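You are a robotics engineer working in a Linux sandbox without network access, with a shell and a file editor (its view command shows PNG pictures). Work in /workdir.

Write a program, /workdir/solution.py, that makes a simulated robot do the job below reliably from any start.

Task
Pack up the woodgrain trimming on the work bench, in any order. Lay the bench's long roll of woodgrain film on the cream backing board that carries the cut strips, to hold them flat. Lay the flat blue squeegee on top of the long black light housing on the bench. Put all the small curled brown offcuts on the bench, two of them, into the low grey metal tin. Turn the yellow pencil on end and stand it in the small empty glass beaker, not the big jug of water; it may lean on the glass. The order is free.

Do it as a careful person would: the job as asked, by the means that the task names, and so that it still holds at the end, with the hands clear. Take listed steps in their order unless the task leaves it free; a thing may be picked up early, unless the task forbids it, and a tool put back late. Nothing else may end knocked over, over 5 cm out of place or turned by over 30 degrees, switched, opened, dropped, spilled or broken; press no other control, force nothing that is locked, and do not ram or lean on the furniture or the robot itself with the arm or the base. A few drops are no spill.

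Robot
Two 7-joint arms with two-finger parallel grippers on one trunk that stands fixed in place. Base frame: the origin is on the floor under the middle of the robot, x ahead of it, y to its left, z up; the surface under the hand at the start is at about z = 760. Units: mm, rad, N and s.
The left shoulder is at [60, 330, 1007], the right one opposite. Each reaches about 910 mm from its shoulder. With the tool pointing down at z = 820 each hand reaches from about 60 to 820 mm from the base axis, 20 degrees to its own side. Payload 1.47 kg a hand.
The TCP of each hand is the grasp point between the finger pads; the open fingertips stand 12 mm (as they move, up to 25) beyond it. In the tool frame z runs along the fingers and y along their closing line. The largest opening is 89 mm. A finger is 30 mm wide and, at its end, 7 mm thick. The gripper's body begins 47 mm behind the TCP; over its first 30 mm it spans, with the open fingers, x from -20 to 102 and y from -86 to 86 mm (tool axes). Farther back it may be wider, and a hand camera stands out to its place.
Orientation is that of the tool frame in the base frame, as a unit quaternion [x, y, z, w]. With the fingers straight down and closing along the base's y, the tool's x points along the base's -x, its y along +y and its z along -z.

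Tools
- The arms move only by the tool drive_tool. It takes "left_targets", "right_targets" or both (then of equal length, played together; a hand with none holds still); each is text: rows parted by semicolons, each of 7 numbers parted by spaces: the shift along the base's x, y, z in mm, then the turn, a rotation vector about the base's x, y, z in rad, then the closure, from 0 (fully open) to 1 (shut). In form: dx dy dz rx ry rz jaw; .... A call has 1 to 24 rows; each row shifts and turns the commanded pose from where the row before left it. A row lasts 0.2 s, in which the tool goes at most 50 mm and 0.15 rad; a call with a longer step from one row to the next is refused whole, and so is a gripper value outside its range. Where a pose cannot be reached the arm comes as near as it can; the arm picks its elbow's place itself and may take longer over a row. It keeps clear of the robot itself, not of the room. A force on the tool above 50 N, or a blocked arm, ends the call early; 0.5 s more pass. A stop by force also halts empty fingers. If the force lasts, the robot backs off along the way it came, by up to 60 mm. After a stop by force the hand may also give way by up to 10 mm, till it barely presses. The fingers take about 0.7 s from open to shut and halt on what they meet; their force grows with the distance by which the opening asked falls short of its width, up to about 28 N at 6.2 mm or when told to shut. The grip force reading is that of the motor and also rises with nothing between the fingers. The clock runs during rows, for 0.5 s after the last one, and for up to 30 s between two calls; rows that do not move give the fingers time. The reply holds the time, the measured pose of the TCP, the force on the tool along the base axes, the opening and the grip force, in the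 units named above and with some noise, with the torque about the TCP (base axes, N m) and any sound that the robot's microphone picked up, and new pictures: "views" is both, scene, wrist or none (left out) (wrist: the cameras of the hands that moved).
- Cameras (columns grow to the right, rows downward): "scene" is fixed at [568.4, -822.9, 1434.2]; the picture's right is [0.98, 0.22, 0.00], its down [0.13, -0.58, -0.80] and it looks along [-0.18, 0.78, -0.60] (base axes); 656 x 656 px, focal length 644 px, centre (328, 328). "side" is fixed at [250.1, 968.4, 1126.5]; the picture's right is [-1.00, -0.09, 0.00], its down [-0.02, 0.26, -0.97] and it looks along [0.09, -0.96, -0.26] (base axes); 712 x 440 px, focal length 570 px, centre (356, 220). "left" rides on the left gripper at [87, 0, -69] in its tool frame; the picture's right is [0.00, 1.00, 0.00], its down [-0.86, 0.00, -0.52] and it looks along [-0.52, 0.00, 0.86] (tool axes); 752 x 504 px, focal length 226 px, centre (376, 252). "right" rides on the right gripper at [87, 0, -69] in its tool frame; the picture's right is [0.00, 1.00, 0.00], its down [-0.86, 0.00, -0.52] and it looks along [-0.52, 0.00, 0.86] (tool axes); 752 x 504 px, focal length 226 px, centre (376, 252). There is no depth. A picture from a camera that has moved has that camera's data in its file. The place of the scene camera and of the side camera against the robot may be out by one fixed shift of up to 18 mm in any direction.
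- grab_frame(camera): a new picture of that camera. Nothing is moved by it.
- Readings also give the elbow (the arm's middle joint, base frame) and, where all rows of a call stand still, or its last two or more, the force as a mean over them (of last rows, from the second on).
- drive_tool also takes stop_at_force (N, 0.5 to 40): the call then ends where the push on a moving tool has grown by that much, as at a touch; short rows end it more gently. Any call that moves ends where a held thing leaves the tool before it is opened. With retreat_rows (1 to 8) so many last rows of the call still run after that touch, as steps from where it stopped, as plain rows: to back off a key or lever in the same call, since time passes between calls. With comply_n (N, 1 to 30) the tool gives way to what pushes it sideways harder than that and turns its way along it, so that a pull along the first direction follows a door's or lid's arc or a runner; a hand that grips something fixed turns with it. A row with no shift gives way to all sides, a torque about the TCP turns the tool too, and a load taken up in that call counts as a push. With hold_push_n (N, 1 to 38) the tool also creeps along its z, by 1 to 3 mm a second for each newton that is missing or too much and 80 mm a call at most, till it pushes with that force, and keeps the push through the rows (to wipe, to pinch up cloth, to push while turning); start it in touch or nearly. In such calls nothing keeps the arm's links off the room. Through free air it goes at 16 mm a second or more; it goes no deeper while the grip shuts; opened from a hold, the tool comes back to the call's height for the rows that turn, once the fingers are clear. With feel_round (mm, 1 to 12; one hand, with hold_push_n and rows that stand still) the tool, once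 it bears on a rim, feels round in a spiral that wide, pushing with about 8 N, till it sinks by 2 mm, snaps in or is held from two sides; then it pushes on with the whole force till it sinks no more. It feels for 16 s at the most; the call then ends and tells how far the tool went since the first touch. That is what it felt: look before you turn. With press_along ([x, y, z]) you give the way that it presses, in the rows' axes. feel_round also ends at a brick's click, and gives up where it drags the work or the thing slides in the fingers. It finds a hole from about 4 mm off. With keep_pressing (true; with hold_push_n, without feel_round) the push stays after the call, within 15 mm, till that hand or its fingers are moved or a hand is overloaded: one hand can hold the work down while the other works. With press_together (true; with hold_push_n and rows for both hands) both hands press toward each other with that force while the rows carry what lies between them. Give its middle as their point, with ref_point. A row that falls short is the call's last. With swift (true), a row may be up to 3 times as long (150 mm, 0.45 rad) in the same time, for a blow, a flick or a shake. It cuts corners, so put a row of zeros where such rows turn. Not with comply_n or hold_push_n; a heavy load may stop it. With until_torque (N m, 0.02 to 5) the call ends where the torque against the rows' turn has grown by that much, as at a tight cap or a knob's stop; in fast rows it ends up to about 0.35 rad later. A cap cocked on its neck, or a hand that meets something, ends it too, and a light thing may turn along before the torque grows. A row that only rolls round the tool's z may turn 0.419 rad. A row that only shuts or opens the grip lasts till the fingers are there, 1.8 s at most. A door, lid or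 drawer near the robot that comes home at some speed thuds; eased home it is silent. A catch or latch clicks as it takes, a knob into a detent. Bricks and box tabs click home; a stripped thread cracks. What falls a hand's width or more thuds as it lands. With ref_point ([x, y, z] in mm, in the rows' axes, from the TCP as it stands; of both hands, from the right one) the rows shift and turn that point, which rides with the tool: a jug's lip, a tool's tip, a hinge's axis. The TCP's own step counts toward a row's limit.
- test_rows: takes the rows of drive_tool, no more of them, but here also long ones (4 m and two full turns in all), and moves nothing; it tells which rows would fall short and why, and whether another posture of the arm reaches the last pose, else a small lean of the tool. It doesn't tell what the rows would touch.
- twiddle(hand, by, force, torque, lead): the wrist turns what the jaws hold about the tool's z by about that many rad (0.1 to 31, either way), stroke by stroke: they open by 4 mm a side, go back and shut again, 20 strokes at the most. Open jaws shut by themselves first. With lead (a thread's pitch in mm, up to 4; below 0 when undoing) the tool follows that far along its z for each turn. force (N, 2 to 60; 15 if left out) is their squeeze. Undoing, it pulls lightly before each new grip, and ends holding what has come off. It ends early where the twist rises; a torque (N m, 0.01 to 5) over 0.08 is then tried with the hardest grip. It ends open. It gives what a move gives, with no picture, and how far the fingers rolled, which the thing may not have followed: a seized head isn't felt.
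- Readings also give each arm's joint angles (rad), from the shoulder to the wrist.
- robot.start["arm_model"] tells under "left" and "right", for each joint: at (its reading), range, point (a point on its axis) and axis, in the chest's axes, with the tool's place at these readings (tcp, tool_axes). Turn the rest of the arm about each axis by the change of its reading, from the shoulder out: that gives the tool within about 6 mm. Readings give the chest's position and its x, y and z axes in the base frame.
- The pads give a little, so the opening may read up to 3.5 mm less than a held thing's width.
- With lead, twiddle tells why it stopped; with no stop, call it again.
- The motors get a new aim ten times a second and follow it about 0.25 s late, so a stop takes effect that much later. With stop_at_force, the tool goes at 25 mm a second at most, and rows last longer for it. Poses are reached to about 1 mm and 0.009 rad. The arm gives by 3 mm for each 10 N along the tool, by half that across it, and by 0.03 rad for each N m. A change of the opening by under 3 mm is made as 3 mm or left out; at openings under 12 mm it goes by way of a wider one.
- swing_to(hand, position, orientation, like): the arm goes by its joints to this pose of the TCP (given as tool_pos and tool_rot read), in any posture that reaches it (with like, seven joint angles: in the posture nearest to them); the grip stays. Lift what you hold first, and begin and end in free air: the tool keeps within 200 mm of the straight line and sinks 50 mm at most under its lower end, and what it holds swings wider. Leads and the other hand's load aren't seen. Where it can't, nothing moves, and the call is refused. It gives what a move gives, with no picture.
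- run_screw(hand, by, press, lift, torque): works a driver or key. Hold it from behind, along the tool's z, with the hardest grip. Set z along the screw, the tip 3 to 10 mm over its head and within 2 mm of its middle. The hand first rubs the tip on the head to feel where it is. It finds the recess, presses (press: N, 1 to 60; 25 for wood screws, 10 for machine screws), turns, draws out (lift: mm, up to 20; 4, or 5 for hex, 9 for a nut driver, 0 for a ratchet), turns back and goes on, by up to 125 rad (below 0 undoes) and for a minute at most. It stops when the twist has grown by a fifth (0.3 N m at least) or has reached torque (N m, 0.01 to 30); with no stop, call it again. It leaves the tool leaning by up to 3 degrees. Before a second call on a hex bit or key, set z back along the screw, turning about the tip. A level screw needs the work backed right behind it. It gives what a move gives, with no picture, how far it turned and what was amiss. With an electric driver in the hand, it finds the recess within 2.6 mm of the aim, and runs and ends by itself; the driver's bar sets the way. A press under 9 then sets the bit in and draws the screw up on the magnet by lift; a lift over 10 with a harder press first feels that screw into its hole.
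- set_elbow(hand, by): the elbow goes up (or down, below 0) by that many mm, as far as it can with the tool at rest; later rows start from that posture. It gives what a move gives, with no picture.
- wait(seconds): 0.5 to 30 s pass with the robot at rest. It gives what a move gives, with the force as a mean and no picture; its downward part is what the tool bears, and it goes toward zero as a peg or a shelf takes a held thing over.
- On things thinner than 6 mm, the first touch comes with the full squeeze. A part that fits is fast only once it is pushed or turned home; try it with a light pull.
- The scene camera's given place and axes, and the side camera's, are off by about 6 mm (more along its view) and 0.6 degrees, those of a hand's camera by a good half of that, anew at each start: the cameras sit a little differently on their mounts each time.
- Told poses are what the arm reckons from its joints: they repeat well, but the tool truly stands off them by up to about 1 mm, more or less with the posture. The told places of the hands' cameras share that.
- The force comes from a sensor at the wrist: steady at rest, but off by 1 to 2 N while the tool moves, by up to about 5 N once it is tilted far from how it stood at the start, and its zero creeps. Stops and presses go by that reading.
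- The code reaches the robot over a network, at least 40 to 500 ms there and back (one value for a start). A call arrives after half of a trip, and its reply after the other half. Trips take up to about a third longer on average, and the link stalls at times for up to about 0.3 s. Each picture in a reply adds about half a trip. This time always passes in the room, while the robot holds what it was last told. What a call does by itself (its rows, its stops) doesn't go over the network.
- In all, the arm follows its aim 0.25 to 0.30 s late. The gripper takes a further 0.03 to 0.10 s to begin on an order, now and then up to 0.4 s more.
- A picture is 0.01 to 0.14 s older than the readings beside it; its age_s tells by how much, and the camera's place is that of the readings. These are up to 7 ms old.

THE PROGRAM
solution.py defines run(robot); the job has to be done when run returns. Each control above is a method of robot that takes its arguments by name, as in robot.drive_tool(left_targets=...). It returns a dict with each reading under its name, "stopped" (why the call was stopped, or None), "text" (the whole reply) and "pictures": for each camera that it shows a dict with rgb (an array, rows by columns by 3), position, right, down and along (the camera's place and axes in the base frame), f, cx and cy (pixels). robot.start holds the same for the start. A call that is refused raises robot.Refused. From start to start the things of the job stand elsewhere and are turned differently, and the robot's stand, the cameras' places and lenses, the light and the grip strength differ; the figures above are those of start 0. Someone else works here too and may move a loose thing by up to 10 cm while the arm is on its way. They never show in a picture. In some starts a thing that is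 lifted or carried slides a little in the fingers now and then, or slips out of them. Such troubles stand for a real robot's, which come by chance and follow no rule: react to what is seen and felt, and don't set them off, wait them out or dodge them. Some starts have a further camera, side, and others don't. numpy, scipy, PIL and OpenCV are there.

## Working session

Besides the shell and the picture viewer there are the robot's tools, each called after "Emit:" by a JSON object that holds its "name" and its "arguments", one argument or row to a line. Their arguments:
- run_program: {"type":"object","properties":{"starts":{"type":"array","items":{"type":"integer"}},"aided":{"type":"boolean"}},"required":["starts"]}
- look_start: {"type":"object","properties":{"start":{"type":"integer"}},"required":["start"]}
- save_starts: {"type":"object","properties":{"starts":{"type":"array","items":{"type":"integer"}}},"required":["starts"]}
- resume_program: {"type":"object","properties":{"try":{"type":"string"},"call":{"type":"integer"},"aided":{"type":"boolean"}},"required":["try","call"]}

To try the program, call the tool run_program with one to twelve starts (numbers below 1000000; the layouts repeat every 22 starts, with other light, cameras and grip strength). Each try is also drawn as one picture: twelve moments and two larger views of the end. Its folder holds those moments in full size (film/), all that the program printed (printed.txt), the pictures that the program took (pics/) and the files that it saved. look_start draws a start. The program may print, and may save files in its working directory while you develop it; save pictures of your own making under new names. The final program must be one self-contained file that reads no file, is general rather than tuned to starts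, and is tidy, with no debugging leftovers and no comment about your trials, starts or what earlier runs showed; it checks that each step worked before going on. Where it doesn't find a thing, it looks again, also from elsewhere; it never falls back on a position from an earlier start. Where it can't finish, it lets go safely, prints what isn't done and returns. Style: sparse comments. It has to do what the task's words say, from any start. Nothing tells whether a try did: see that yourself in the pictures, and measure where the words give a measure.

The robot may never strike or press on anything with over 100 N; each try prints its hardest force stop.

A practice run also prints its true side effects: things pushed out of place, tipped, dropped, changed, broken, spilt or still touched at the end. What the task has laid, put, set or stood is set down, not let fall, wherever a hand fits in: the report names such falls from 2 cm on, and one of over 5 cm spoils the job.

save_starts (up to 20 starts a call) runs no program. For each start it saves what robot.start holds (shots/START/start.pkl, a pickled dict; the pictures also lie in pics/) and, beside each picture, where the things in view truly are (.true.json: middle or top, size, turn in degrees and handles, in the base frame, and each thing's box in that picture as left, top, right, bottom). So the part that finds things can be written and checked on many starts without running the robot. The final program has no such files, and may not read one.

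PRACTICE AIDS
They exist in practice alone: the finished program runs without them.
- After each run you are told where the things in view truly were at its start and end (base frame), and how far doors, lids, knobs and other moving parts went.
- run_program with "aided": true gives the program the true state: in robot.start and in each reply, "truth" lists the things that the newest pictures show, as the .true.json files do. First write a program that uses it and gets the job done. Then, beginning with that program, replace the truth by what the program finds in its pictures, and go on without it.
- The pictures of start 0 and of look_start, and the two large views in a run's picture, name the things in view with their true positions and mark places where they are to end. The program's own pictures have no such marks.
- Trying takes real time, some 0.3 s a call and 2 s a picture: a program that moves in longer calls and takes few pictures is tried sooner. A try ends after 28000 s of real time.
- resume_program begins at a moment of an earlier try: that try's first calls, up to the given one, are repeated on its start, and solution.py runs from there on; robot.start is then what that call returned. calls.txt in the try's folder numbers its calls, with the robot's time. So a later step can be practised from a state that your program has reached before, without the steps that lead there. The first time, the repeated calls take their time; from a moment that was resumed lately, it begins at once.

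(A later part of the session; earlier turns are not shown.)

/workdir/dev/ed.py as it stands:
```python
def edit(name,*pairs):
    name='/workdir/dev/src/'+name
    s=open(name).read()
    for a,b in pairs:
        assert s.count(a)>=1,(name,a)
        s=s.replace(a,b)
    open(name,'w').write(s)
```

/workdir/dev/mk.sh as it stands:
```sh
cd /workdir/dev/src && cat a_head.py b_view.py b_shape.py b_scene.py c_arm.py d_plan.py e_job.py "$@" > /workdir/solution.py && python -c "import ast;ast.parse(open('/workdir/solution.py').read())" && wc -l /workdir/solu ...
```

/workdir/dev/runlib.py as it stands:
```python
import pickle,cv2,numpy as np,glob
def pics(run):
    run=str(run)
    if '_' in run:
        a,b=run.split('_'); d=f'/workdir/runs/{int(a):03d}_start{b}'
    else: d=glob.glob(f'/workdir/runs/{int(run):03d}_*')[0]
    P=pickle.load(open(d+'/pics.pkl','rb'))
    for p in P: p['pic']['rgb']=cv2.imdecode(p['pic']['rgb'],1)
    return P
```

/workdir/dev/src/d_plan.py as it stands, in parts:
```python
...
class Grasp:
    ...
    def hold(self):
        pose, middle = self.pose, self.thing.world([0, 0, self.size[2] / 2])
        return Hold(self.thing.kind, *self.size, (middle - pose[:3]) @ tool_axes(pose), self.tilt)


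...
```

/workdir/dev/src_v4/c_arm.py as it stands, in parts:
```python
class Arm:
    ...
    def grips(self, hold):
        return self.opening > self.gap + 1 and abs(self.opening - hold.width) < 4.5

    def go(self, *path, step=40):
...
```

```bash
cd /workdir; grep "^#" runs/016_start46/trace.txt | head -40; echo; head -120 runs/017_start45/trace.txt | cut -c1-220
```

```text
# DBG shapes []
# DBG shapes []
# DBG shapes []
# DBG shapes [('stub', 295, 269, np.float64(0.69))]
# DBG shapes []
# DBG read bo(550,69,270 q66) ho(820,30,71 q65) ti(390,-364,0 q60) be(244,-252,0 q44) sq(818,35,161 q93) ro(547,58,270 q20) pe(328,-40,56 q78) st(295,269,0 q69)
# DBG shapes []
# DBG shapes []
# DBG shapes []
# DBG shapes [('stub', 295, 270, np.float64(0.69))]
# DBG shapes []
# DBG read bo(550,70,270 q70) ho(820,30,71 q69) ti(390,-364,0 q59) be(244,-252,0 q45) sq(818,35,161 q93) ro(547,58,270 q14) pe(328,-40,56 q80) st(295,270,0 q69)
# DBG sight tin (389,-364,0 q86) shift 1.0
# DBG brown 1.25
# DBG sight squeegee (821,33,160 q96) shift 5.1
# DBG sight squeegee (821,33,161 q93) shift 1.0
# DBG sight squeegee (822,34,161 q92) shift 1.0
# DBG sight housing (820,30,72 q60) shift 1.0
# DBG height squeegee 0.5
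# DBG sight squeegee (823,32,-18 q93) shift 4.6
# DBG sight roll (550,58,270 q38) shift 3.0
# DBG sight roll (551,58,270 q43) shift 1.3
# DBG sight roll (550,58,268 q38) shift 3.3
# DBG torque 3.7 0.05
# DBG height roll -0.9
# DBG sight roll (550,70,-90 q37) shift 0.0
# DBG sight stub (294,268,0 q43) shift 2.2
# DBG sight stub (294,271,0 q79) shift 3.0
# DBG sight stub (294,270,0 q81) shift 1.0
# DBG sight tin (389,-364,0 q86) shift 1.0
# DBG height offcut 16.2
# DBG sight tin (389,-364,0 q70) shift 1.0
# DBG brown 3.35
# DBG sight tin (389,-364,0 q86) shift 1.0
# DBG brown 1.59
# DBG sight pencil (330,-37,57 q72) shift 5.4
# DBG sight pencil (329,-39,56 q84) shift 4.4
# DBG sight pencil (329,-36,56 q87) shift 3.2
# DBG sight beaker (244,-252,0 q52) shift 0.0
# DBG height pencil -0.8

0 115.4 start 
1 115.4 grab_frame left pic0
2 115.4 grab_frame right pic1
3 119.5 swing_to right [330.3, -150.5, 1040.0] h170 t0 o88.8 F[-0.2, -0.1, 0.5] T[0.02, -0.02, 0.0] q[-1.1, 1.2, 2.3, 2.2, -0.8, 1.8, -1.6]
4 119.5 grab_frame right pic2
5 123.6 swing_to right [600.4, 29.6, 1040.2] h90 t-0 o88.8 F[-0.2, 0.5, 0.0] T[-0.09, -0.04, -0.01] q[0.6, 0.7, 0.0, 0.8, -0.0, 1.6, -1.0]
6 123.6 grab_frame right pic3
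7 128.1 swing_to right [350.5, -230.5, 1039.8] h-0 t0 o88.8 F[-0.3, 0.2, -0.2] T[-0.04, -0.03, 0.0] q[-1.4, 1.2, 2.3, 2.3, -0.8, 1.8, 1.2]
8 128.1 grab_frame right pic4
9 131.0 swing_to right [300.1, -650.3, 1079.7] h0 t0 o88.8 F[0.1, -0.1, -0.1] T[0.01, 0.03, -0.01] q[-2.5, 0.9, 2.1, 1.9, -0.7, 1.8, -0.3]
10 134.7 swing_to left [329.8, 290.6, 1039.8] h-170 t-0 o88.8 F[0.1, 0.0, -0.1] T[0.01, 0.01, 0.01] q[-1.6, 1.2, 2.4, 2.4, -0.7, 1.8, -1.9]
11 134.7 grab_frame left pic5
12 138.1 swing_to left [600.3, 110.0, 1040.4] h-90 t0 o88.8 F[0.1, 0.0, -0.2] T[0.0, 0.01, 0.0] q[-0.1, 0.5, 0.7, 1.3, -0.3, 1.5, -1.0]
13 138.1 grab_frame left pic6
14 142.2 swing_to left [349.7, 370.1, 1040.3] h0 t-0 o88.8 F[0.2, -0.1, 0.0] T[0.02, 0.03, 0.0] q[-1.6, 1.4, 2.4, 2.3, -0.9, 2.0, 0.9]
15 142.2 grab_frame left pic7
# DBG shapes []
# DBG shapes []
# DBG shapes []
# DBG shapes [('offcut', 339, 118, np.float64(0.76))]
# DBG shapes [('offcut', 262, 145, np.float64(0.74))]
# DBG read bo(549,70,270 q72) ho(790,28,109 q74) ti(272,-271,0 q85) be(408,-283,0 q51) sq(785,31,19 q90) ro(426,116,270 q59) pe(319,-10,56 q77) of(339,118,0 q76) of(262,145,19 q74)
16 160.3 swing_to left [300.4, 649.0, 1080.3] h0 t0 o88.8 F[0.3, -0.3, -0.1] T[0.06, 0.04, 0.02] q[-2.5, 0.9, 2.1, 1.9, -0.7, 1.8, -0.2]
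17 164.2 swing_to right [748.4, 12.7, 1020.0] h18 t35 o88.8 F[-0.1, -0.4, -0.1] T[0.01, -0.02, 0.03] q[0.2, 0.7, 0.5, 1.2, -0.6, 0.7, 0.4]
18 164.2 test_rows right every row is in reach
19 164.2 grab_frame right pic8
# DBG sight squeegee (788,31,20 q95) shift 3.2
20 165.9 drive_tool right [748.4, 12.4, 1020.0] h18 t35 o88.8 F[-0.4, -0.2, -0.2] T[-0.02, -0.06, 0.0] q[0.2, 0.7, 0.5, 1.2, -0.6, 0.7, 0.4]
21 167.6 drive_tool right [785.9, 31.0, 909.0] h20 t35 o88.8 F[-0.2, -0.2, -0.5] T[-0.01, -0.06, 0.01] q[0.2, 1.0, 0.4, 1.1, -0.6, 0.6, 0.4]
22 167.6 grab_frame right pic9
# DBG sight squeegee (789,31,20 q93) shift 1.0
23 169.4 drive_tool right [787.0, 30.6, 865.0] h20 t35 o88.8 F[-0.3, -0.5, -0.1] T[0.01, -0.05, 0.02] q[0.3, 1.0, 0.4, 1.1, -0.6, 0.5, 0.5]
24 169.4 grab_frame right pic10
# DBG sight squeegee (789,31,20 q91) shift 0.0
25 171.9 drive_tool right [787.0, 31.0, 855.0] h19 t35 o88.8 F[-0.2, -0.5, -0.1] T[0.0, -0.03, 0.03] q[0.3, 1.0, 0.3, 1.1, -0.6, 0.5, 0.5]
26 173.1 wait 
27 175.3 drive_tool right [787.1, 30.9, 834.8] h20 t35 o88.8 F[-0.3, -0.5, -0.2] T[0.0, -0.05, 0.03] q[0.3, 1.1, 0.3, 1.1, -0.6, 0.5, 0.5]
28 176.8 drive_tool right [787.1, 30.7, 834.9] h20 t35 o70.0 F[-0.3, -0.2, 0.0] T[0.0, -0.07, 0.0] q[0.3, 1.1, 0.3, 1.1, -0.6, 0.5, 0.5]
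29 178.4 drive_tool right [787.0, 31.2, 864.7] h20 t35 o70.0 F[0.0, -0.5, -0.5] T[0.0, 0.0, 0.03] q[0.3, 1.0, 0.3, 1.1, -0.6, 0.5, 0.5]
30 178.4 test_rows right every row is in reach
31 179.6 drive_tool right [788.6, 27.3, 870.0] h18 t35 o70.0 F[-0.3, -0.1, -0.7] T[-0.04, -0.06, 0.0] q[0.3, 1.0, 0.3, 1.1, -0.6, 0.5, 0.5]
32 179.6 grab_frame right pic11
# DBG sight housing (790,28,109 q64) shift 0.8
33 181.2 drive_tool right [788.6, 27.2, 869.7] h19 t35 o70.0 F[-0.3, -0.3, -0.7] T[-0.01, -0.05, 0.01] q[0.3, 1.0, 0.3, 1.1, -0.6, 0.5, 0.5]
34 184.9 drive_tool right [789.3, 27.5, 834.9] h19 t35 o70.0 F[0.1, -0.4, 0.1] T[-0.01, -0.07, 0.04] q[0.3, 1.1, 0.3, 1.1, -0.6, 0.5, 0.5] STOP stopped in row 15 (right hand): the force on the tool changed by as much as 
# DBG height squeegee 0.3
35 186.1 drive_tool right [789.3, 26.5, 834.9] h18 t35 o88.8 F[0.0, -0.4, -0.2] T[0.0, -0.01, 0.04] q[0.3, 1.1, 0.3, 1.1, -0.6, 0.5, 0.5]
36 187.3 wait 
37 189.1 drive_tool right [789.0, 26.7, 910.0] h18 t35 o88.8 F[-0.2, -0.4, -0.6] T[0.0, -0.06, 0.02] q[0.3, 1.0, 0.3, 1.1, -0.6, 0.6, 0.5]
38 189.1 grab_frame right pic12
# DBG sight squeegee (791,33,19 q93) shift 5.4
39 191.0 drive_tool right [750.2, 7.3, 1017.2] h18 t35 o88.8 F[-0.2, -0.2, -1.0] T[-0.01, -0.07, 0.02] q[0.2, 0.7, 0.4, 1.2, -0.5, 0.7, 0.4]
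40 193.3 swing_to right [425.7, 115.6, 1020.4] h90 t-0 o88.8 F[-0.3, 0.2, 0.1] T[-0.05, -0.02, 0.0] q[0.3, 0.5, 0.8, 1.4, -0.3, 1.4, -0.5]
41 193.3 test_rows right every row is in reach
42 193.3 grab_frame right pic13
# DBG sight roll (426,116,269 q69) shift 0.5
43 197.1 drive_tool right [426.2, 115.4, 1020.3] h89 t-0 o84.0 F[-0.4, 0.1, 0.0] T[-0.05, -0.03, 0.0] q[0.3, 0.5, 0.8, 1.4, -0.3, 1.4, -0.5]
44 198.8 drive_tool right [425.3, 116.5, 921.3] h90 t0 o84.0 F[-0.3, 0.0, -0.3] T[-0.03, -0.03, 0.0] q[0.2, 0.5, 0.8, 1.6, -0.4, 1.2, -0.4]
45 198.8 grab_frame right pic14
# DBG sight roll (428,116,270 q68) shift 2.5
46 202.4 drive_tool right [427.8, 116.0, 847.0] h89 t-0 o84.0 F[-0.2, -0.2, 0.0] T[0.0, -0.01, -0.01] q[0.3, 0.6, 0.7, 1.7, -0.5, 1.0, -0.4]
47 202.4 grab_frame right pic15
# DBG sight roll (429,116,268 q72) shift 2.3
48 205.7 drive_tool right [429.6, 116.0, 837.1] h88 t0 o84.0 F[-0.3, 0.0, 0.1] T[-0.01, -0.01, 0.0] q[0.3, 0.6, 0.7, 1.7, -0.5, 1.0, -0.3]
49 206.9 wait 
50 210.8 drive_tool right [429.3, 115.0, 790.7] h88 t-0 o84.0 F[-0.3, -0.4, -0.1] T[0.04, -0.03, 0.0] q[0.3, 0.7, 0.7, 1.7, -0.5, 0.9, -0.3]
51 212.4 drive_tool right [429.9, 115.8, 792.3] h88 t0 o50.0 F[-0.5, -0.2, 2.4] T[-0.03, -0.34, -0.02] q[0.3, 0.7, 0.7, 1.8, -0.6, 0.9, -0.3]
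52 213.3 drive_tool right [429.6, 115.5, 790.7] h88 t0 o84.4 F[-0.1, -0.2, -0.2] T[0.01, 0.0, 0.0] q[0.3, 0.7, 0.7, 1.7, -0.5, 0.9, -0.3]
# Trying again: the fingers did not get hold of the roll.
53 215.2 drive_tool right [429.4, 115.2, 900.5] h88 t0 o84.4 F[-0.1, 0.1, -0.1] T[-0.02, 0.0, 0.0] q[0.2, 0.6, 0.8, 1.7, -0.4, 1.1, -0.4]
54 216.6 drive_tool right [429.8, 114.5, 1019.2] h88 t0 o84.4 F[0.0, -0.1, -0.8] T[-0.01, 0.0, -0.01] q[0.3, 0.5, 0.8, 1.4, -0.3, 1.4, -0.5]
55 217.8 drive_tool right [429.6, 114.9, 1019.5] h88 t0 o88.8 F[-0.1, -0.1, -0.2] T[-0.01, 0.0, 0.0] q[0.3, 0.5, 0.8, 1.4, -0.3, 1.4, -0.5]
56 220.3 swing_to right [329.5, -150.0, 1040.6] h170 t0 o88.8 F[-0.5, 0.1, -0.2] T[-0.04, -0.06, 0.0] q[-1.1, 1.2, 2.3, 2.2, -0.8, 1.8, -1.6]
57 220.3 grab_frame right pic16
58 224.2 swing_to right [599.7, 30.4, 1040.1] h90 t-0 o88.4 F[0.1, 0.1, 0.2] T[-0.03, 0.03, -0.01] q[0.6, 0.7, 0.0, 0.8, -0.0, 1.6, -1.0]
59 224.2 grab_frame right pic17
60 228.5 swing_to right [349.7, -230.1, 1040.2] h0 t0 o88.8 F[-0.3, 0.4, -0.2] T[-0.09, -0.02, -0.01] q[-1.4, 1.2, 2.3, 2.3, -0.8, 1.8, 1.2]
61 228.5 grab_frame right pic18
62 232.2 swing_to right [299.9, -649.7, 1080.3] h0 t0 o88.8 F[-0.2, 0.3, -0.1] T[-0.06, 0.0, 0.0] q[-2.5, 0.9, 2.1, 1.9, -0.7, 1.8, -0.3]
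63 235.1 swing_to left [330.5, 289.2, 1040.1] h-170 t-0 o88.8 F[-0.2, -0.3, 0.1] T[0.04, -0.04, 0.01] q[-1.6, 1.2, 2.4, 2.4, -0.7, 1.8, -1.9]
64 235.1 grab_frame left pic19
65 239.1 swing_to left [599.8, 109.9, 1039.9] h-90 t0 o88.8 F[-0.4, -0.5, 0.2] T[0.08, -0.07, 0.0] q[-0.1, 0.5, 0.7, 1.3, -0.3, 1.5, -1.0]
66 239.1 grab_frame left pic20
67 242.7 swing_to left [349.7, 370.2, 1039.7] h0 t0 o88.8 F[-0.5, -0.9, 0.0] T[0.14, -0.07, 0.0] q[-1.6, 1.4, 2.4, 2.3, -0.9, 2.0, 0.9]
68 242.7 grab_frame left pic21
# DBG shapes []
# DBG shapes []
# DBG shapes []
# DBG shapes [('offcut', 339, 117, np.float64(0.76))]
# DBG shapes [('offcut', 262, 145, np.float64(0.72))]
# DBG read bo(549,70,270 q72) ho(789,32,109 q78) ti(273,-272,0 q86) be(408,-283,0 q52) ro(421,121,269 q60) pe(320,-10,56 q75) of(339,117,0 q76) of(262,145,19 q72) SQU(787,33,19 q92)
69 258.1 swing_to left [421.1, 120.9, 1019.5] h-91 t-0 o88.8 F[-0.3, -0.3, 0.0] T[0.06, -0.04, 0.01] q[-1.1, 0.8, 2.0, 2.1, -0.7, 1.5, -0.5]
70 258.1 test_rows left every row is in reach
71 258.1 grab_frame left pic22
# DBG sight roll (422,121,269 q57) shift 1.0
72 261.9 drive_tool left [420.9, 121.1, 1019.5] h-91 t-0 o84.0 F[-0.4, -0.4, 0.0] T[0.06, -0.05, 0.01] q[-1.1, 0.8, 2.0, 2.1, -0.7, 1.5, -0.5]
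73 263.6 drive_tool left [422.2, 121.0, 921.5] h-91 t0 o84.0 F[-0.3, -0.4, 0.3] T[0.05, -0.05, -0.01] q[-1.1, 0.8, 1.8, 2.2, -0.8, 1.3, -0.4]
74 263.6 grab_frame left pic23
# DBG sight roll (422,121,269 q50) shift 0.0
75 267.1 drive_tool left [421.6, 120.9, 847.2] h-91 t0 o84.0 F[-0.4, -0.5, 0.4] T[0.07, -0.06, 0.0] q[-1.0, 0.8, 1.6, 2.3, -0.9, 1.1, -0.4]
76 267.1 grab_frame left pic24
# DBG sight roll (417,121,274 q64) shift 10.3
# Trying again: the roll has been moved.
77 270.8 drive_tool left [422.7, 121.2, 900.2] h-91 t0 o84.0 F[-0.5, -0.2, 0.1] T[0.04, -0.07, 0.0] q[-1.0, 0.8, 1.8, 2.3, -0.9, 1.2, -0.4]
78 272.1 drive_tool left [421.8, 121.1, 1019.4] h-91 t0 o84.0 F[-0.1, -0.3, 0.3] T[0.06, -0.03, 0.0] q[-1.1, 0.8, 2.0, 2.1, -0.7, 1.5, -0.5]
79 273.3 drive_tool left [421.9, 121.2, 1019.4] h-91 t0 o88.8 F[-0.4, -0.4, 0.2] T[0.07, -0.06, 0.0] q[-1.1, 0.8, 2.0, 2.1, -0.7, 1.5, -0.5]
80 275.7 swing_to left [330.4, 290.3, 1040.2] h-170 t-0 o88.8 F[-0.5, -0.5, 0.1] T[0.09, -0.09, 0.0] q[-1.4, 1.4, 2.4, 2.3, -0.8, 2.0, -1.8]
81 275.7 grab_frame left pic25
82 278.9 swing_to left [599.8, 110.0, 1039.9] h-90 t-0 o88.8 F[-0.4, -0.4, 0.2] T[0.06, -0.06, 0.0] q[-0.1, 0.5, 0.7, 1.3, -0.3, 1.5, -1.0]
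83 278.9 grab_frame left pic26
84 283.4 swing_to left [350.4, 370.4, 1039.5] h-0 t0 o88.8 F[-0.4, -0.5, 0.1] T[0.08, -0.06, 0.0] q[-1.6, 1.4, 2.4, 2.3, -0.9, 2.0, 0.9]
85 283.4 grab_frame left pic27
86 286.8 swing_to left [300.2, 649.6, 1079.7] h-0 t-0 o88.8 F[-0.4, -0.5, 0.2] T[0.08, -0.07, 0.0] q[-2.5, 0.9, 2.1, 1.9, -0.7, 1.8, -0.3]
87 290.1 swing_to right [330.2, -150.0, 1039.9] h170 t-0 o88.8 F[-0.4, 0.0, -0.4] T[-0.04, -0.04, 0.01] q[-1.1, 1.1, 2.3, 2.2, -0.8, 1.8, -1.6]
88 290.1 grab_frame right pic28
89 294.8 swing_to right [600.0, 29.2, 1039.5] h90 t0 o88.8 F[-0.4, 0.1, -0.4] T[-0.03, -0.04, 0.01] q[0.6, 0.7, 0.0, 0.8, -0.0, 1.6, -1.0]
90 294.8 grab_frame right pic29
91 300.7 swing_to right [350.4, -230.1, 1040.1] h-0 t0 o88.8 F[-0.2, 0.0, -0.3] T[-0.02, -0.01, 0.01] q[-1.4, 1.2, 2.3, 2.3, -0.8, 1.8, 1.2]
92 300.7 grab_frame right pic30
# DBG shapes []
```

```bash
cd /workdir; grep -B4 -A1 "did not get hold" runs/017_start45/trace.txt | cut -c1-170; cat dev/show.py; grep -n "grab_frame" runs/017_start45/trace.txt | sed -n 1,3p
```

```text
49 206.9 wait 
50 210.8 drive_tool right [429.3, 115.0, 790.7] h88 t-0 o84.0 F[-0.3, -0.4, -0.1] T[0.04, -0.03, 0.0] q[0.3, 0.7, 0.7, 1.7, -0.5, 0.9, -0.3]
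51 212.4 drive_tool right [429.9, 115.8, 792.3] h88 t0 o50.0 F[-0.5, -0.2, 2.4] T[-0.03, -0.34, -0.02] q[0.3, 0.7, 0.7, 1.8, -0.6, 0.9, -0.3]
52 213.3 drive_tool right [429.6, 115.5, 790.7] h88 t0 o84.4 F[-0.1, -0.2, -0.2] T[0.01, 0.0, 0.0] q[0.3, 0.7, 0.7, 1.7, -0.5, 0.9, -0.3]
# Trying again: the fingers did not get hold of the roll.
53 215.2 drive_tool right [429.4, 115.2, 900.5] h88 t0 o84.4 F[-0.1, 0.1, -0.1] T[-0.02, 0.0, 0.0] q[0.2, 0.6, 0.8, 1.7, -0.4, 1.1, -0.4]
--
102 329.2 wait 
103 333.1 drive_tool right [425.9, 120.2, 789.5] h88 t-0 o84.8 F[-0.2, -0.1, -0.1] T[0.0, -0.02, 0.01] q[0.3, 0.7, 0.7, 1.7, -0.6, 0.9, -0.3]
104 334.6 drive_tool right [426.5, 121.3, 792.2] h88 t0 o50.0 F[0.4, 1.2, 2.3] T[-0.06, -0.4, 0.14] q[0.3, 0.7, 0.7, 1.7, -0.6, 0.9, -0.3]
105 335.6 drive_tool right [425.8, 120.0, 789.7] h88 t0 o84.4 F[-0.3, -0.3, 0.2] T[0.03, -0.01, 0.01] q[0.3, 0.7, 0.7, 1.7, -0.6, 0.9, -0.3]
# Trying again: the fingers did not get hold of the roll.
106 337.5 drive_tool right [426.0, 119.3, 901.0] h88 t0 o84.4 F[0.0, 0.4, 0.3] T[-0.07, 0.04, 0.0] q[0.3, 0.6, 0.8, 1.7, -0.4, 1.1, -0.4]
--
131 394.8 wait 
132 398.8 drive_tool left [412.1, 121.2, 791.5] h-88 t0 o84.0 F[-0.5, -0.4, 0.5] T[0.07, -0.09, 0.01] q[-0.9, 0.8, 1.4, 2.4, -1.1, 1.0, -0.2]
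133 400.3 drive_tool left [412.9, 120.1, 794.4] h-89 t0 o48.4 F[-0.6, -0.1, 6.2] T[0.07, -0.24, -0.34] q[-0.9, 0.8, 1.4, 2.4, -1.1, 1.0, -0.2]
134 402.6 drive_tool left [412.2, 121.1, 791.3] h-88 t0 o84.0 F[-0.6, -0.2, 0.1] T[0.04, -0.1, 0.01] q[-0.9, 0.8, 1.4, 2.4, -1.1, 1.0, -0.2]
# Trying again: the fingers did not get hold of the roll.
135 404.4 drive_tool left [412.1, 120.9, 900.0] h-88 t0 o84.0 F[-0.3, 0.0, 0.3] T[0.01, -0.05, 0.01] q[-1.1, 0.8, 1.8, 2.3, -0.9, 1.2, -0.3]
--
161 465.9 wait 
162 469.9 drive_tool left [411.1, 120.6, 791.7] h91 t0 o84.0 F[-0.6, -0.1, 0.2] T[0.03, -0.1, 0.01] q[0.0, 0.1, 0.5, 2.5, -0.1, 0.6, 2.2]
163 471.4 drive_tool left [411.5, 120.6, 792.7] h91 t0 o48.4 F[-0.4, -0.4, 3.2] T[0.07, -0.47, -0.06] q[0.0, 0.1, 0.5, 2.5, -0.2, 0.5, 2.2]
164 472.4 drive_tool left [411.8, 120.4, 791.1] h91 t0 o84.0 F[-0.5, -0.3, 0.5] T[0.05, -0.09, 0.01] q[0.0, 0.2, 0.5, 2.5, -0.1, 0.6, 2.2]
# Trying again: the fingers did not get hold of the roll.
165 474.2 drive_tool left [410.6, 120.7, 900.3] h91 t0 o84.0 F[-0.6, -0.2, 0.1] T[0.04, -0.11, 0.0] q[0.0, -0.1, 0.5, 2.4, 0.1, 0.9, 2.1]
--
191 537.6 wait 
192 541.6 drive_tool left [409.6, 120.5, 790.8] h92 t-0 o83.6 F[-0.6, -0.3, 0.3] T[0.05, -0.1, 0.0] q[0.0, 0.1, 0.5, 2.5, -0.1, 0.5, 2.2]
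193 543.1 drive_tool left [410.2, 119.9, 792.4] h92 t-0 o48.4 F[-0.2, -0.3, 2.8] T[-0.1, -0.4, -0.17] q[0.0, 0.1, 0.5, 2.5, -0.1, 0.5, 2.2]
194 544.6 drive_tool left [409.9, 120.5, 791.0] h92 t0 o84.0 F[-0.6, 0.0, 0.3] T[-0.01, -0.09, 0.01] q[0.0, 0.2, 0.5, 2.5, -0.1, 0.6, 2.2]
# Trying again: the fingers did not get hold of the roll.
195 546.4 drive_tool left [409.2, 120.5, 899.6] h92 t0 o84.0 F[-0.4, -0.2, 0.2] T[0.04, -0.07, 0.02] q[0.0, -0.1, 0.5, 2.4, 0.1, 0.9, 2.1]
--
220 603.3 wait 
221 607.3 drive_tool right [409.5, 120.3, 791.0] h-91 t0 o84.4 F[-0.5, 0.2, -0.1] T[-0.04, -0.05, 0.01] q[0.3, 0.7, 0.7, 1.8, -0.6, 0.9, 2.9]
222 608.8 drive_tool right [410.3, 121.7, 794.5] h-91 t-0 o47.6 F[-0.7, 0.6, 4.4] T[-0.12, -0.43, 0.32] q[0.3, 0.7, 0.7, 1.8, -0.6, 0.9, 2.9]
223 610.7 drive_tool right [409.6, 120.1, 791.3] h-91 t0 o84.4 F[-0.2, 0.0, -0.3] T[-0.01, -0.02, 0.01] q[0.3, 0.7, 0.7, 1.8, -0.5, 0.9, 2.8]
# Trying again: the fingers did not get hold of the roll.
224 612.5 drive_tool right [410.5, 119.7, 899.9] h-91 t-0 o84.4 F[-0.2, -0.1, -0.7] T[0.0, -0.02, 0.01] q[0.2, 0.5, 0.8, 1.7, -0.4, 1.1, 2.8]
import sys
from runlib import *; from mont import *
P=pics(sys.argv[1]); ims=[]
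idx=[int(a) for a in sys.argv[2].split(',')]
for i in idx:
    im=P[i]['pic']['rgb'].copy(); cv2.putText(im,str(i),(5,25),0,0.9,(0,255,0),2); ims.append(im)
mont(ims,int(sys.argv[3]) if len(sys.argv)>3 else 2,'m0.jpg',float(sys.argv[4]) if len(sys.argv)>4 else 1.0)
2:1 115.4 grab_frame left pic0
3:2 115.4 grab_frame right pic1
5:4 119.5 grab_frame right pic2
```

```bash
cd /workdir/dev; python show.py 17_45 13,14,15,24 2 1.0; grep -h -A2 "sight roll" ../runs/014_start2[6-9]/trace.txt | head -0; for s in 26 27 28 29 30 31 32 33; do grep -B4 "DBG torque\|DBG height roll" ../runs/014_start$s/trace.txt | head -0; done; grep -h -B4 "DBG torque" ../runs/015_start*/trace.txt | grep drive_tool | cut -c1-130 | head -30
```

```text
51 97.9 drive_tool left [454.8, 81.6, 791.3] h-85 t-0 o84.0 F[0.1, -0.4, 0.1] T[0.08, 0.03, 0.01] q[0.0, 0.3, 0.5, 2.2, -0.3, 0.6,
52 99.3 drive_tool left [454.0, 81.7, 791.5] h-85 t0 o43.6 F[-1.0, -0.7, 0.9] T[0.11, 0.09, 0.02] q[0.0, 0.3, 0.5, 2.2, -0.3, 0.6,
53 101.2 drive_tool left [454.2, 81.8, 836.4] h-85 t0 o43.6 F[0.1, -0.4, -3.7] T[0.07, 0.03, 0.0] q[-0.0, 0.2, 0.6, 2.2, -0.2, 0.7
51 98.9 drive_tool right [409.2, 73.7, 790.0] h90 t0 o84.0 F[0.0, 0.2, -0.2] T[-0.02, 0.0, 0.01] q[0.1, 0.7, 0.9, 1.9, -0.7, 0.9, 
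52 99.8 drive_tool right [408.6, 74.4, 791.8] h90 t0 o43.5 F[-1.4, 0.0, 2.3] T[-0.03, 0.06, -0.01] q[0.1, 0.7, 0.9, 1.9, -0.7, 0.9
53 101.7 drive_tool right [409.4, 73.4, 836.6] h90 t0 o43.5 F[-0.3, 0.2, -4.1] T[-0.01, -0.03, 0.0] q[0.0, 0.6, 0.9, 1.9, -0.6, 0.
62 125.1 drive_tool right [410.7, 125.0, 790.5] h90 t0 o84.0 F[-0.1, -0.1, 0.3] T[0.0, -0.03, 0.01] q[0.3, 0.7, 0.7, 1.8, -0.6, 0.
63 126.4 drive_tool right [410.0, 125.7, 792.3] h90 t0 o43.7 F[-1.4, 0.0, 2.9] T[0.01, 0.04, 0.01] q[0.3, 0.7, 0.7, 1.8, -0.6, 0.9
64 128.4 drive_tool right [411.4, 125.0, 835.5] h90 t0 o43.7 F[-0.1, -0.1, -3.7] T[0.03, -0.04, -0.01] q[0.3, 0.6, 0.8, 1.7, -0.5,
82 150.8 drive_tool left [461.4, 120.9, 791.5] h-90 t-0 o84.0 F[0.2, 0.2, 0.2] T[-0.05, 0.03, 0.01] q[-0.1, 0.3, 0.6, 2.3, -0.3, 0
83 152.2 drive_tool left [461.6, 120.3, 793.0] h-90 t-0 o43.7 F[-1.5, 0.3, 3.6] T[-0.12, 0.03, 0.02] q[-0.1, 0.3, 0.6, 2.3, -0.3, 
84 153.9 drive_tool left [460.8, 121.0, 837.1] h-90 t-0 o43.7 F[0.3, 0.0, -3.8] T[0.0, 0.05, 0.0] q[-0.1, 0.2, 0.6, 2.3, -0.2, 0.7
70 142.3 drive_tool left [409.0, 149.7, 791.4] h-95 t-0 o84.0 F[-0.2, 0.0, 0.0] T[0.01, -0.04, 0.01] q[-1.0, 1.0, 1.5, 2.4, -1.2, 
71 143.9 drive_tool left [409.1, 149.4, 792.1] h-95 t-0 o43.7 F[1.2, -1.4, 1.8] T[0.09, -0.05, 0.03] q[-1.0, 1.0, 1.5, 2.4, -1.2, 
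72 146.0 drive_tool left [408.8, 150.1, 836.4] h-95 t-0 o43.7 F[0.0, 0.1, -3.8] T[-0.01, 0.0, 0.0] q[-1.1, 1.0, 1.7, 2.4, -1.1, 1.
51 97.6 drive_tool left [408.8, 119.9, 790.2] h-89 t0 o84.0 F[-0.1, 0.5, -0.3] T[-0.08, -0.01, -0.01] q[-0.9, 0.9, 1.4, 2.4, -1.1,
52 99.0 drive_tool left [408.4, 119.8, 791.2] h-89 t0 o43.6 F[-1.4, 0.7, 2.9] T[-0.06, 0.07, 0.0] q[-0.9, 0.9, 1.4, 2.4, -1.1, 1.0
53 100.8 drive_tool left [408.7, 121.0, 836.0] h-89 t0 o43.6 F[0.1, 0.5, -3.9] T[-0.08, 0.02, 0.0] q[-1.0, 0.9, 1.6, 2.4, -1.0, 1.
83 201.3 drive_tool left [413.4, 291.2, 791.0] h-89 t0 o84.5 F[-0.9, 0.3, 0.4] T[-0.04, -0.13, -0.01] q[-1.5, 0.8, 1.6, 2.6, -1.1,
84 203.1 drive_tool left [413.5, 291.1, 791.1] h-89 t0 o43.2 F[-0.6, 0.3, 0.3] T[-0.07, -0.1, -0.01] q[-1.5, 0.8, 1.6, 2.6, -1.1, 
85 205.3 drive_tool left [413.6, 291.0, 836.2] h-89 t0 o43.2 F[-0.9, 0.2, -3.9] T[0.0, -0.12, 0.0] q[-1.6, 0.8, 1.7, 2.5, -1.0, 1.
51 99.4 drive_tool left [457.4, 120.9, 791.5] h-90 t-0 o84.0 F[-0.2, 0.0, 0.5] T[0.0, -0.04, -0.01] q[-0.1, 0.3, 0.5, 2.3, -0.2, 0
52 100.8 drive_tool left [457.6, 120.8, 792.0] h-90 t-0 o43.6 F[-1.4, -0.5, 0.6] T[0.12, 0.0, 0.02] q[-0.1, 0.3, 0.5, 2.3, -0.2, 0
53 102.7 drive_tool left [457.6, 120.4, 836.6] h-90 t-0 o43.6 F[-0.5, -0.3, -3.7] T[0.05, -0.08, -0.02] q[-0.1, 0.2, 0.6, 2.3, -0.
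52 112.7 drive_tool right [403.7, 221.0, 790.5] h90 t0 o84.0 F[-0.1, 0.0, 0.3] T[0.01, 0.0, 0.0] q[0.8, 0.8, 0.4, 1.4, -0.3, 1.0, 
53 114.3 drive_tool right [404.5, 221.6, 790.9] h90 t-0 o43.5 F[0.7, -0.9, 1.4] T[0.08, -0.08, -0.01] q[0.8, 0.9, 0.4, 1.4, -0.3, 
54 116.4 drive_tool right [404.0, 221.8, 835.1] h90 t-0 o43.5 F[-0.1, 0.1, -3.7] T[-0.04, -0.01, 0.0] q[0.8, 0.8, 0.4, 1.3, -0.3, 
52 100.4 drive_tool left [459.1, 124.0, 791.3] h-90 t-0 o84.0 F[0.4, -0.4, -0.1] T[0.06, 0.06, -0.01] q[-0.1, 0.3, 0.6, 2.3, -0.3,
53 101.9 drive_tool left [459.0, 124.0, 792.6] h-90 t-0 o43.5 F[-0.5, -0.5, 2.8] T[0.04, 0.14, -0.03] q[-0.1, 0.3, 0.6, 2.3, -0.3,
54 103.7 drive_tool left [458.8, 123.7, 836.4] h-90 t-0 o43.5 F[0.1, 0.1, -4.6] T[0.01, 0.02, 0.0] q[-0.1, 0.2, 0.6, 2.3, -0.1, 0.
```

View /workdir/dev/m0.jpg

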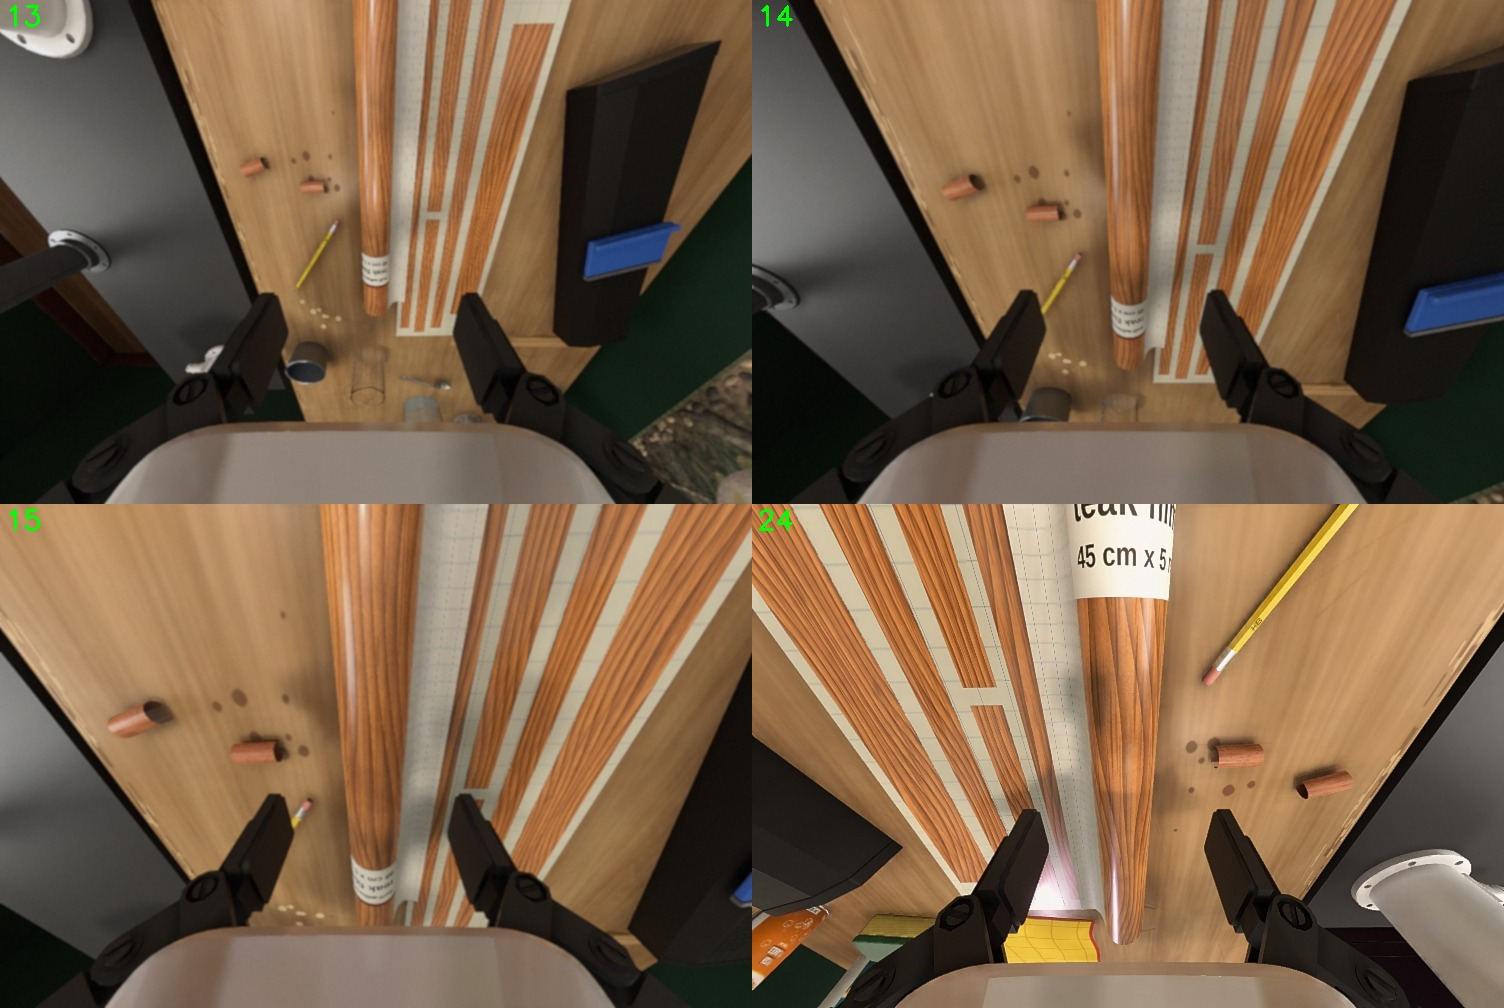

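```bash
cd /workdir/dev; cat > e1.py <<'EOF'
from ed import edit
edit('c_arm.py',
("""        return self.opening > self.gap + 1 and abs(self.opening - hold.width) < 4.5
""",
"""        extra = 10 if hold.kind == 'roll' else 4.5  # the roll's flap may lie under a finger
        return max(self.gap + 1, hold.width - 4.5) < self.opening < hold.width + extra
"""))
EOF
python e1.py && sh mk.sh hooks.py
```

```text
1321 /workdir/solution.py
```

Emit:
{"name": "resume_program", "arguments": {
  "try": "015_start45",
  "call": 56
}}

```text
start 45: the program ran to its end; ended at 386 s after 163 calls; force stops 0; side effects: none; picture: runs/018_start45/film.png
truly, at the start (base frame, mm): roll of teak film middle [414.0, 120.0, 794.0], turned -90.0 degrees; waxed backing board middle [550.0, 70.0, 762.0], turned -90.0 degrees; felt-edged squeegee middle [274.0, 351.0, 768.0], turned 81.0 degrees; bare light housing middle [791.0, 30.0, 785.0], turned 109.0 degrees; curled offcut middle [340.0, 118.0, 768.0], turned 92.0 degrees; scrap tin middle [273.0, -270.0, 785.0], turned 11.0 degrees; curled offcut middle [264.0, 145.0, 768.0], turned -71.0 degrees; pencil middle [322.0, -7.0, 764.0], turned -124.0 degrees; lab beaker middle [408.0, -281.0, 807.0], turned -103.0 degrees; short woodgrain strip middle [518.0, 207.0, 764.0], turned -90.0 degrees; narrow woodgrain strip middle [487.0, 70.0, 764.0], turned -90.0 degrees; long woodgrain strip middle [552.0, 70.0, 764.0], turned -90.0 degrees; short woodgrain strip middle [518.0, -67.0, 764.0], turned -90.0 degrees; wide woodgrain strip middle [598.0, 70.0, 764.0], turned -90.0 degrees; yellow duster middle [575.0, 476.0, 761.0], its own corners [[469.0, 576.0, 761.0], [471.0, 382.0, 762.0], [668.0,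 383.0, 764.0], [667.0, 577.0, 762.0]], 100% lying open
truly, at the end (base frame, mm): roll of teak film middle [560.0, 73.0, 784.0], turned -90.0 degrees; waxed backing board middle [550.0, 70.0, 762.0], turned -90.0 degrees; felt-edged squeegee middle [792.0, 29.0, 817.0], turned 19.0 degrees; bare light housing middle [791.0, 30.0, 785.0], turned 109.0 degrees; curled offcut middle [276.0, -275.0, 772.0], turned 50.0 degrees; scrap tin middle [273.0, -270.0, 785.0], turned 11.0 degrees; curled offcut middle [289.0, -252.0, 772.0], turned 48.0 degrees; pencil middle [403.0, -300.0, 839.0], turned -114.0 degrees; lab beaker middle [408.0, -281.0, 807.0], turned -103.0 degrees; short woodgrain strip middle [518.0, -67.0, 764.0], turned -90.0 degrees; teaspoon middle [550.0, -390.0, 767.0], turned -12.0 degrees; measuring jug middle [550.0, -525.0, 832.0], turned -90.0 degrees; narrow woodgrain strip middle [487.0, 70.0, 764.0], turned -90.0 degrees
Done: the roll, the squeegee, both offcuts and the pencil are put away.
```

```bash
cd /workdir; grep -B8 -A16 "DBG torque" runs/018_start45/trace.txt | cut -c1-150
```

```text
47 199.7 grab_frame right pic15
# DBG sight roll (428,116,268 q72) shift 1.6
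48 202.6 drive_tool right [428.6, 116.3, 838.1] h88 t-0 o84.0 F[-0.5, 0.0, -0.5] T[-0.03, -0.04, -0.01] q[0.3, 0.6, 0.7, 1.7, -0.5, 1.0, -0.3]
49 203.8 wait 
50 207.8 drive_tool right [428.5, 116.2, 791.6] h88 t-0 o84.0 F[-0.3, 0.0, -0.3] T[-0.02, -0.01, 0.01] q[0.3, 0.7, 0.7, 1.7, -0.6, 0.9, -0.3]
51 209.3 drive_tool right [429.4, 116.3, 793.1] h88 t0 o50.0 F[0.7, -0.2, 3.8] T[-0.26, -0.39, 0.09] q[0.3, 0.7, 0.7, 1.7, -0.6, 0.9, -0.3]
52 211.3 drive_tool right [429.3, 115.5, 837.0] h88 t-0 o48.4 F[-0.1, -0.4, -4.0] T[0.03, 0.01, 0.0] q[0.3, 0.6, 0.7, 1.7, -0.5, 1.0, -0.3]
53 212.5 wait 
# DBG torque 3.7 0.06
54 212.5 test_rows right every row is in reach
55 214.6 drive_tool right [548.6, 70.6, 836.1] h90 t0 o48.4 F[0.2, -0.3, -4.5] T[0.01, 0.01, -0.03] q[0.2, 0.8, 0.7, 1.4, -0.5, 1.1, -0.6]
56 214.6 grab_frame right pic16
57 216.0 drive_tool right [548.9, 69.6, 836.6] h90 t-0 o48.4 F[-0.4, -0.1, -3.8] T[-0.02, -0.04, 0.0] q[0.2, 0.8, 0.6, 1.4, -0.5, 1.1, -0.6]
58 220.0 drive_tool right [550.0, 70.2, 799.0] h90 t0 o48.4 F[-0.1, 0.2, -2.1] T[0.06, -0.03, 0.0] q[0.2, 0.9, 0.6, 1.4, -0.6, 1.0, -0.6] STOP stopped
# DBG height roll 3.3
59 221.6 drive_tool right [549.0, 69.9, 799.3] h90 t0 o48.0 F[-0.2, -0.3, -2.2] T[0.02, -0.02, 0.0] q[0.2, 0.9, 0.6, 1.5, -0.6, 1.0, -0.6]
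60 223.1 drive_tool right [549.3, 69.5, 799.3] h90 t0 o50.8 F[-0.2, 0.0, -0.2] T[-0.02, -0.01, 0.0] q[0.2, 0.9, 0.7, 1.5, -0.6, 1.0, -0.6]
61 224.1 drive_tool right [548.9, 69.4, 798.8] h90 t0 o54.8 F[-0.1, 0.0, -0.4] T[-0.02, 0.01, -0.01] q[0.2, 0.9, 0.6, 1.5, -0.6, 1.0, -0.6]
62 225.6 drive_tool right [549.0, 69.4, 799.0] h90 t0 o88.0 F[-0.3, 0.0, -0.3] T[-0.01, -0.02, -0.01] q[0.2, 0.9, 0.6, 1.5, -0.6, 1.0, -0.6]
63 226.8 wait 
64 229.3 drive_tool right [548.7, 70.7, 928.7] h90 t0 o88.0 F[-0.4, 0.2, -0.2] T[-0.05, -0.04, 0.0] q[0.2, 0.7, 0.7, 1.3, -0.5, 1.3, -0.6]
65 229.3 grab_frame right pic17
# DBG sight roll (575,70,270 q38) shift 26.3
66 232.9 drive_tool right [530.3, 55.3, 1020.0] h90 t0 o88.0 F[0.0, 0.3, 0.2] T[-0.06, 0.02, 0.0] q[0.2, 0.6, 0.7, 1.2, -0.4, 1.5, -0.7]
67 233.9 drive_tool right [530.7, 55.0, 1019.8] h90 t0 o88.0 F[0.0, 0.1, -0.1] T[-0.04, 0.02, -0.01] q[0.2, 0.6, 0.7, 1.2, -0.4, 1.5, -0.7]
```

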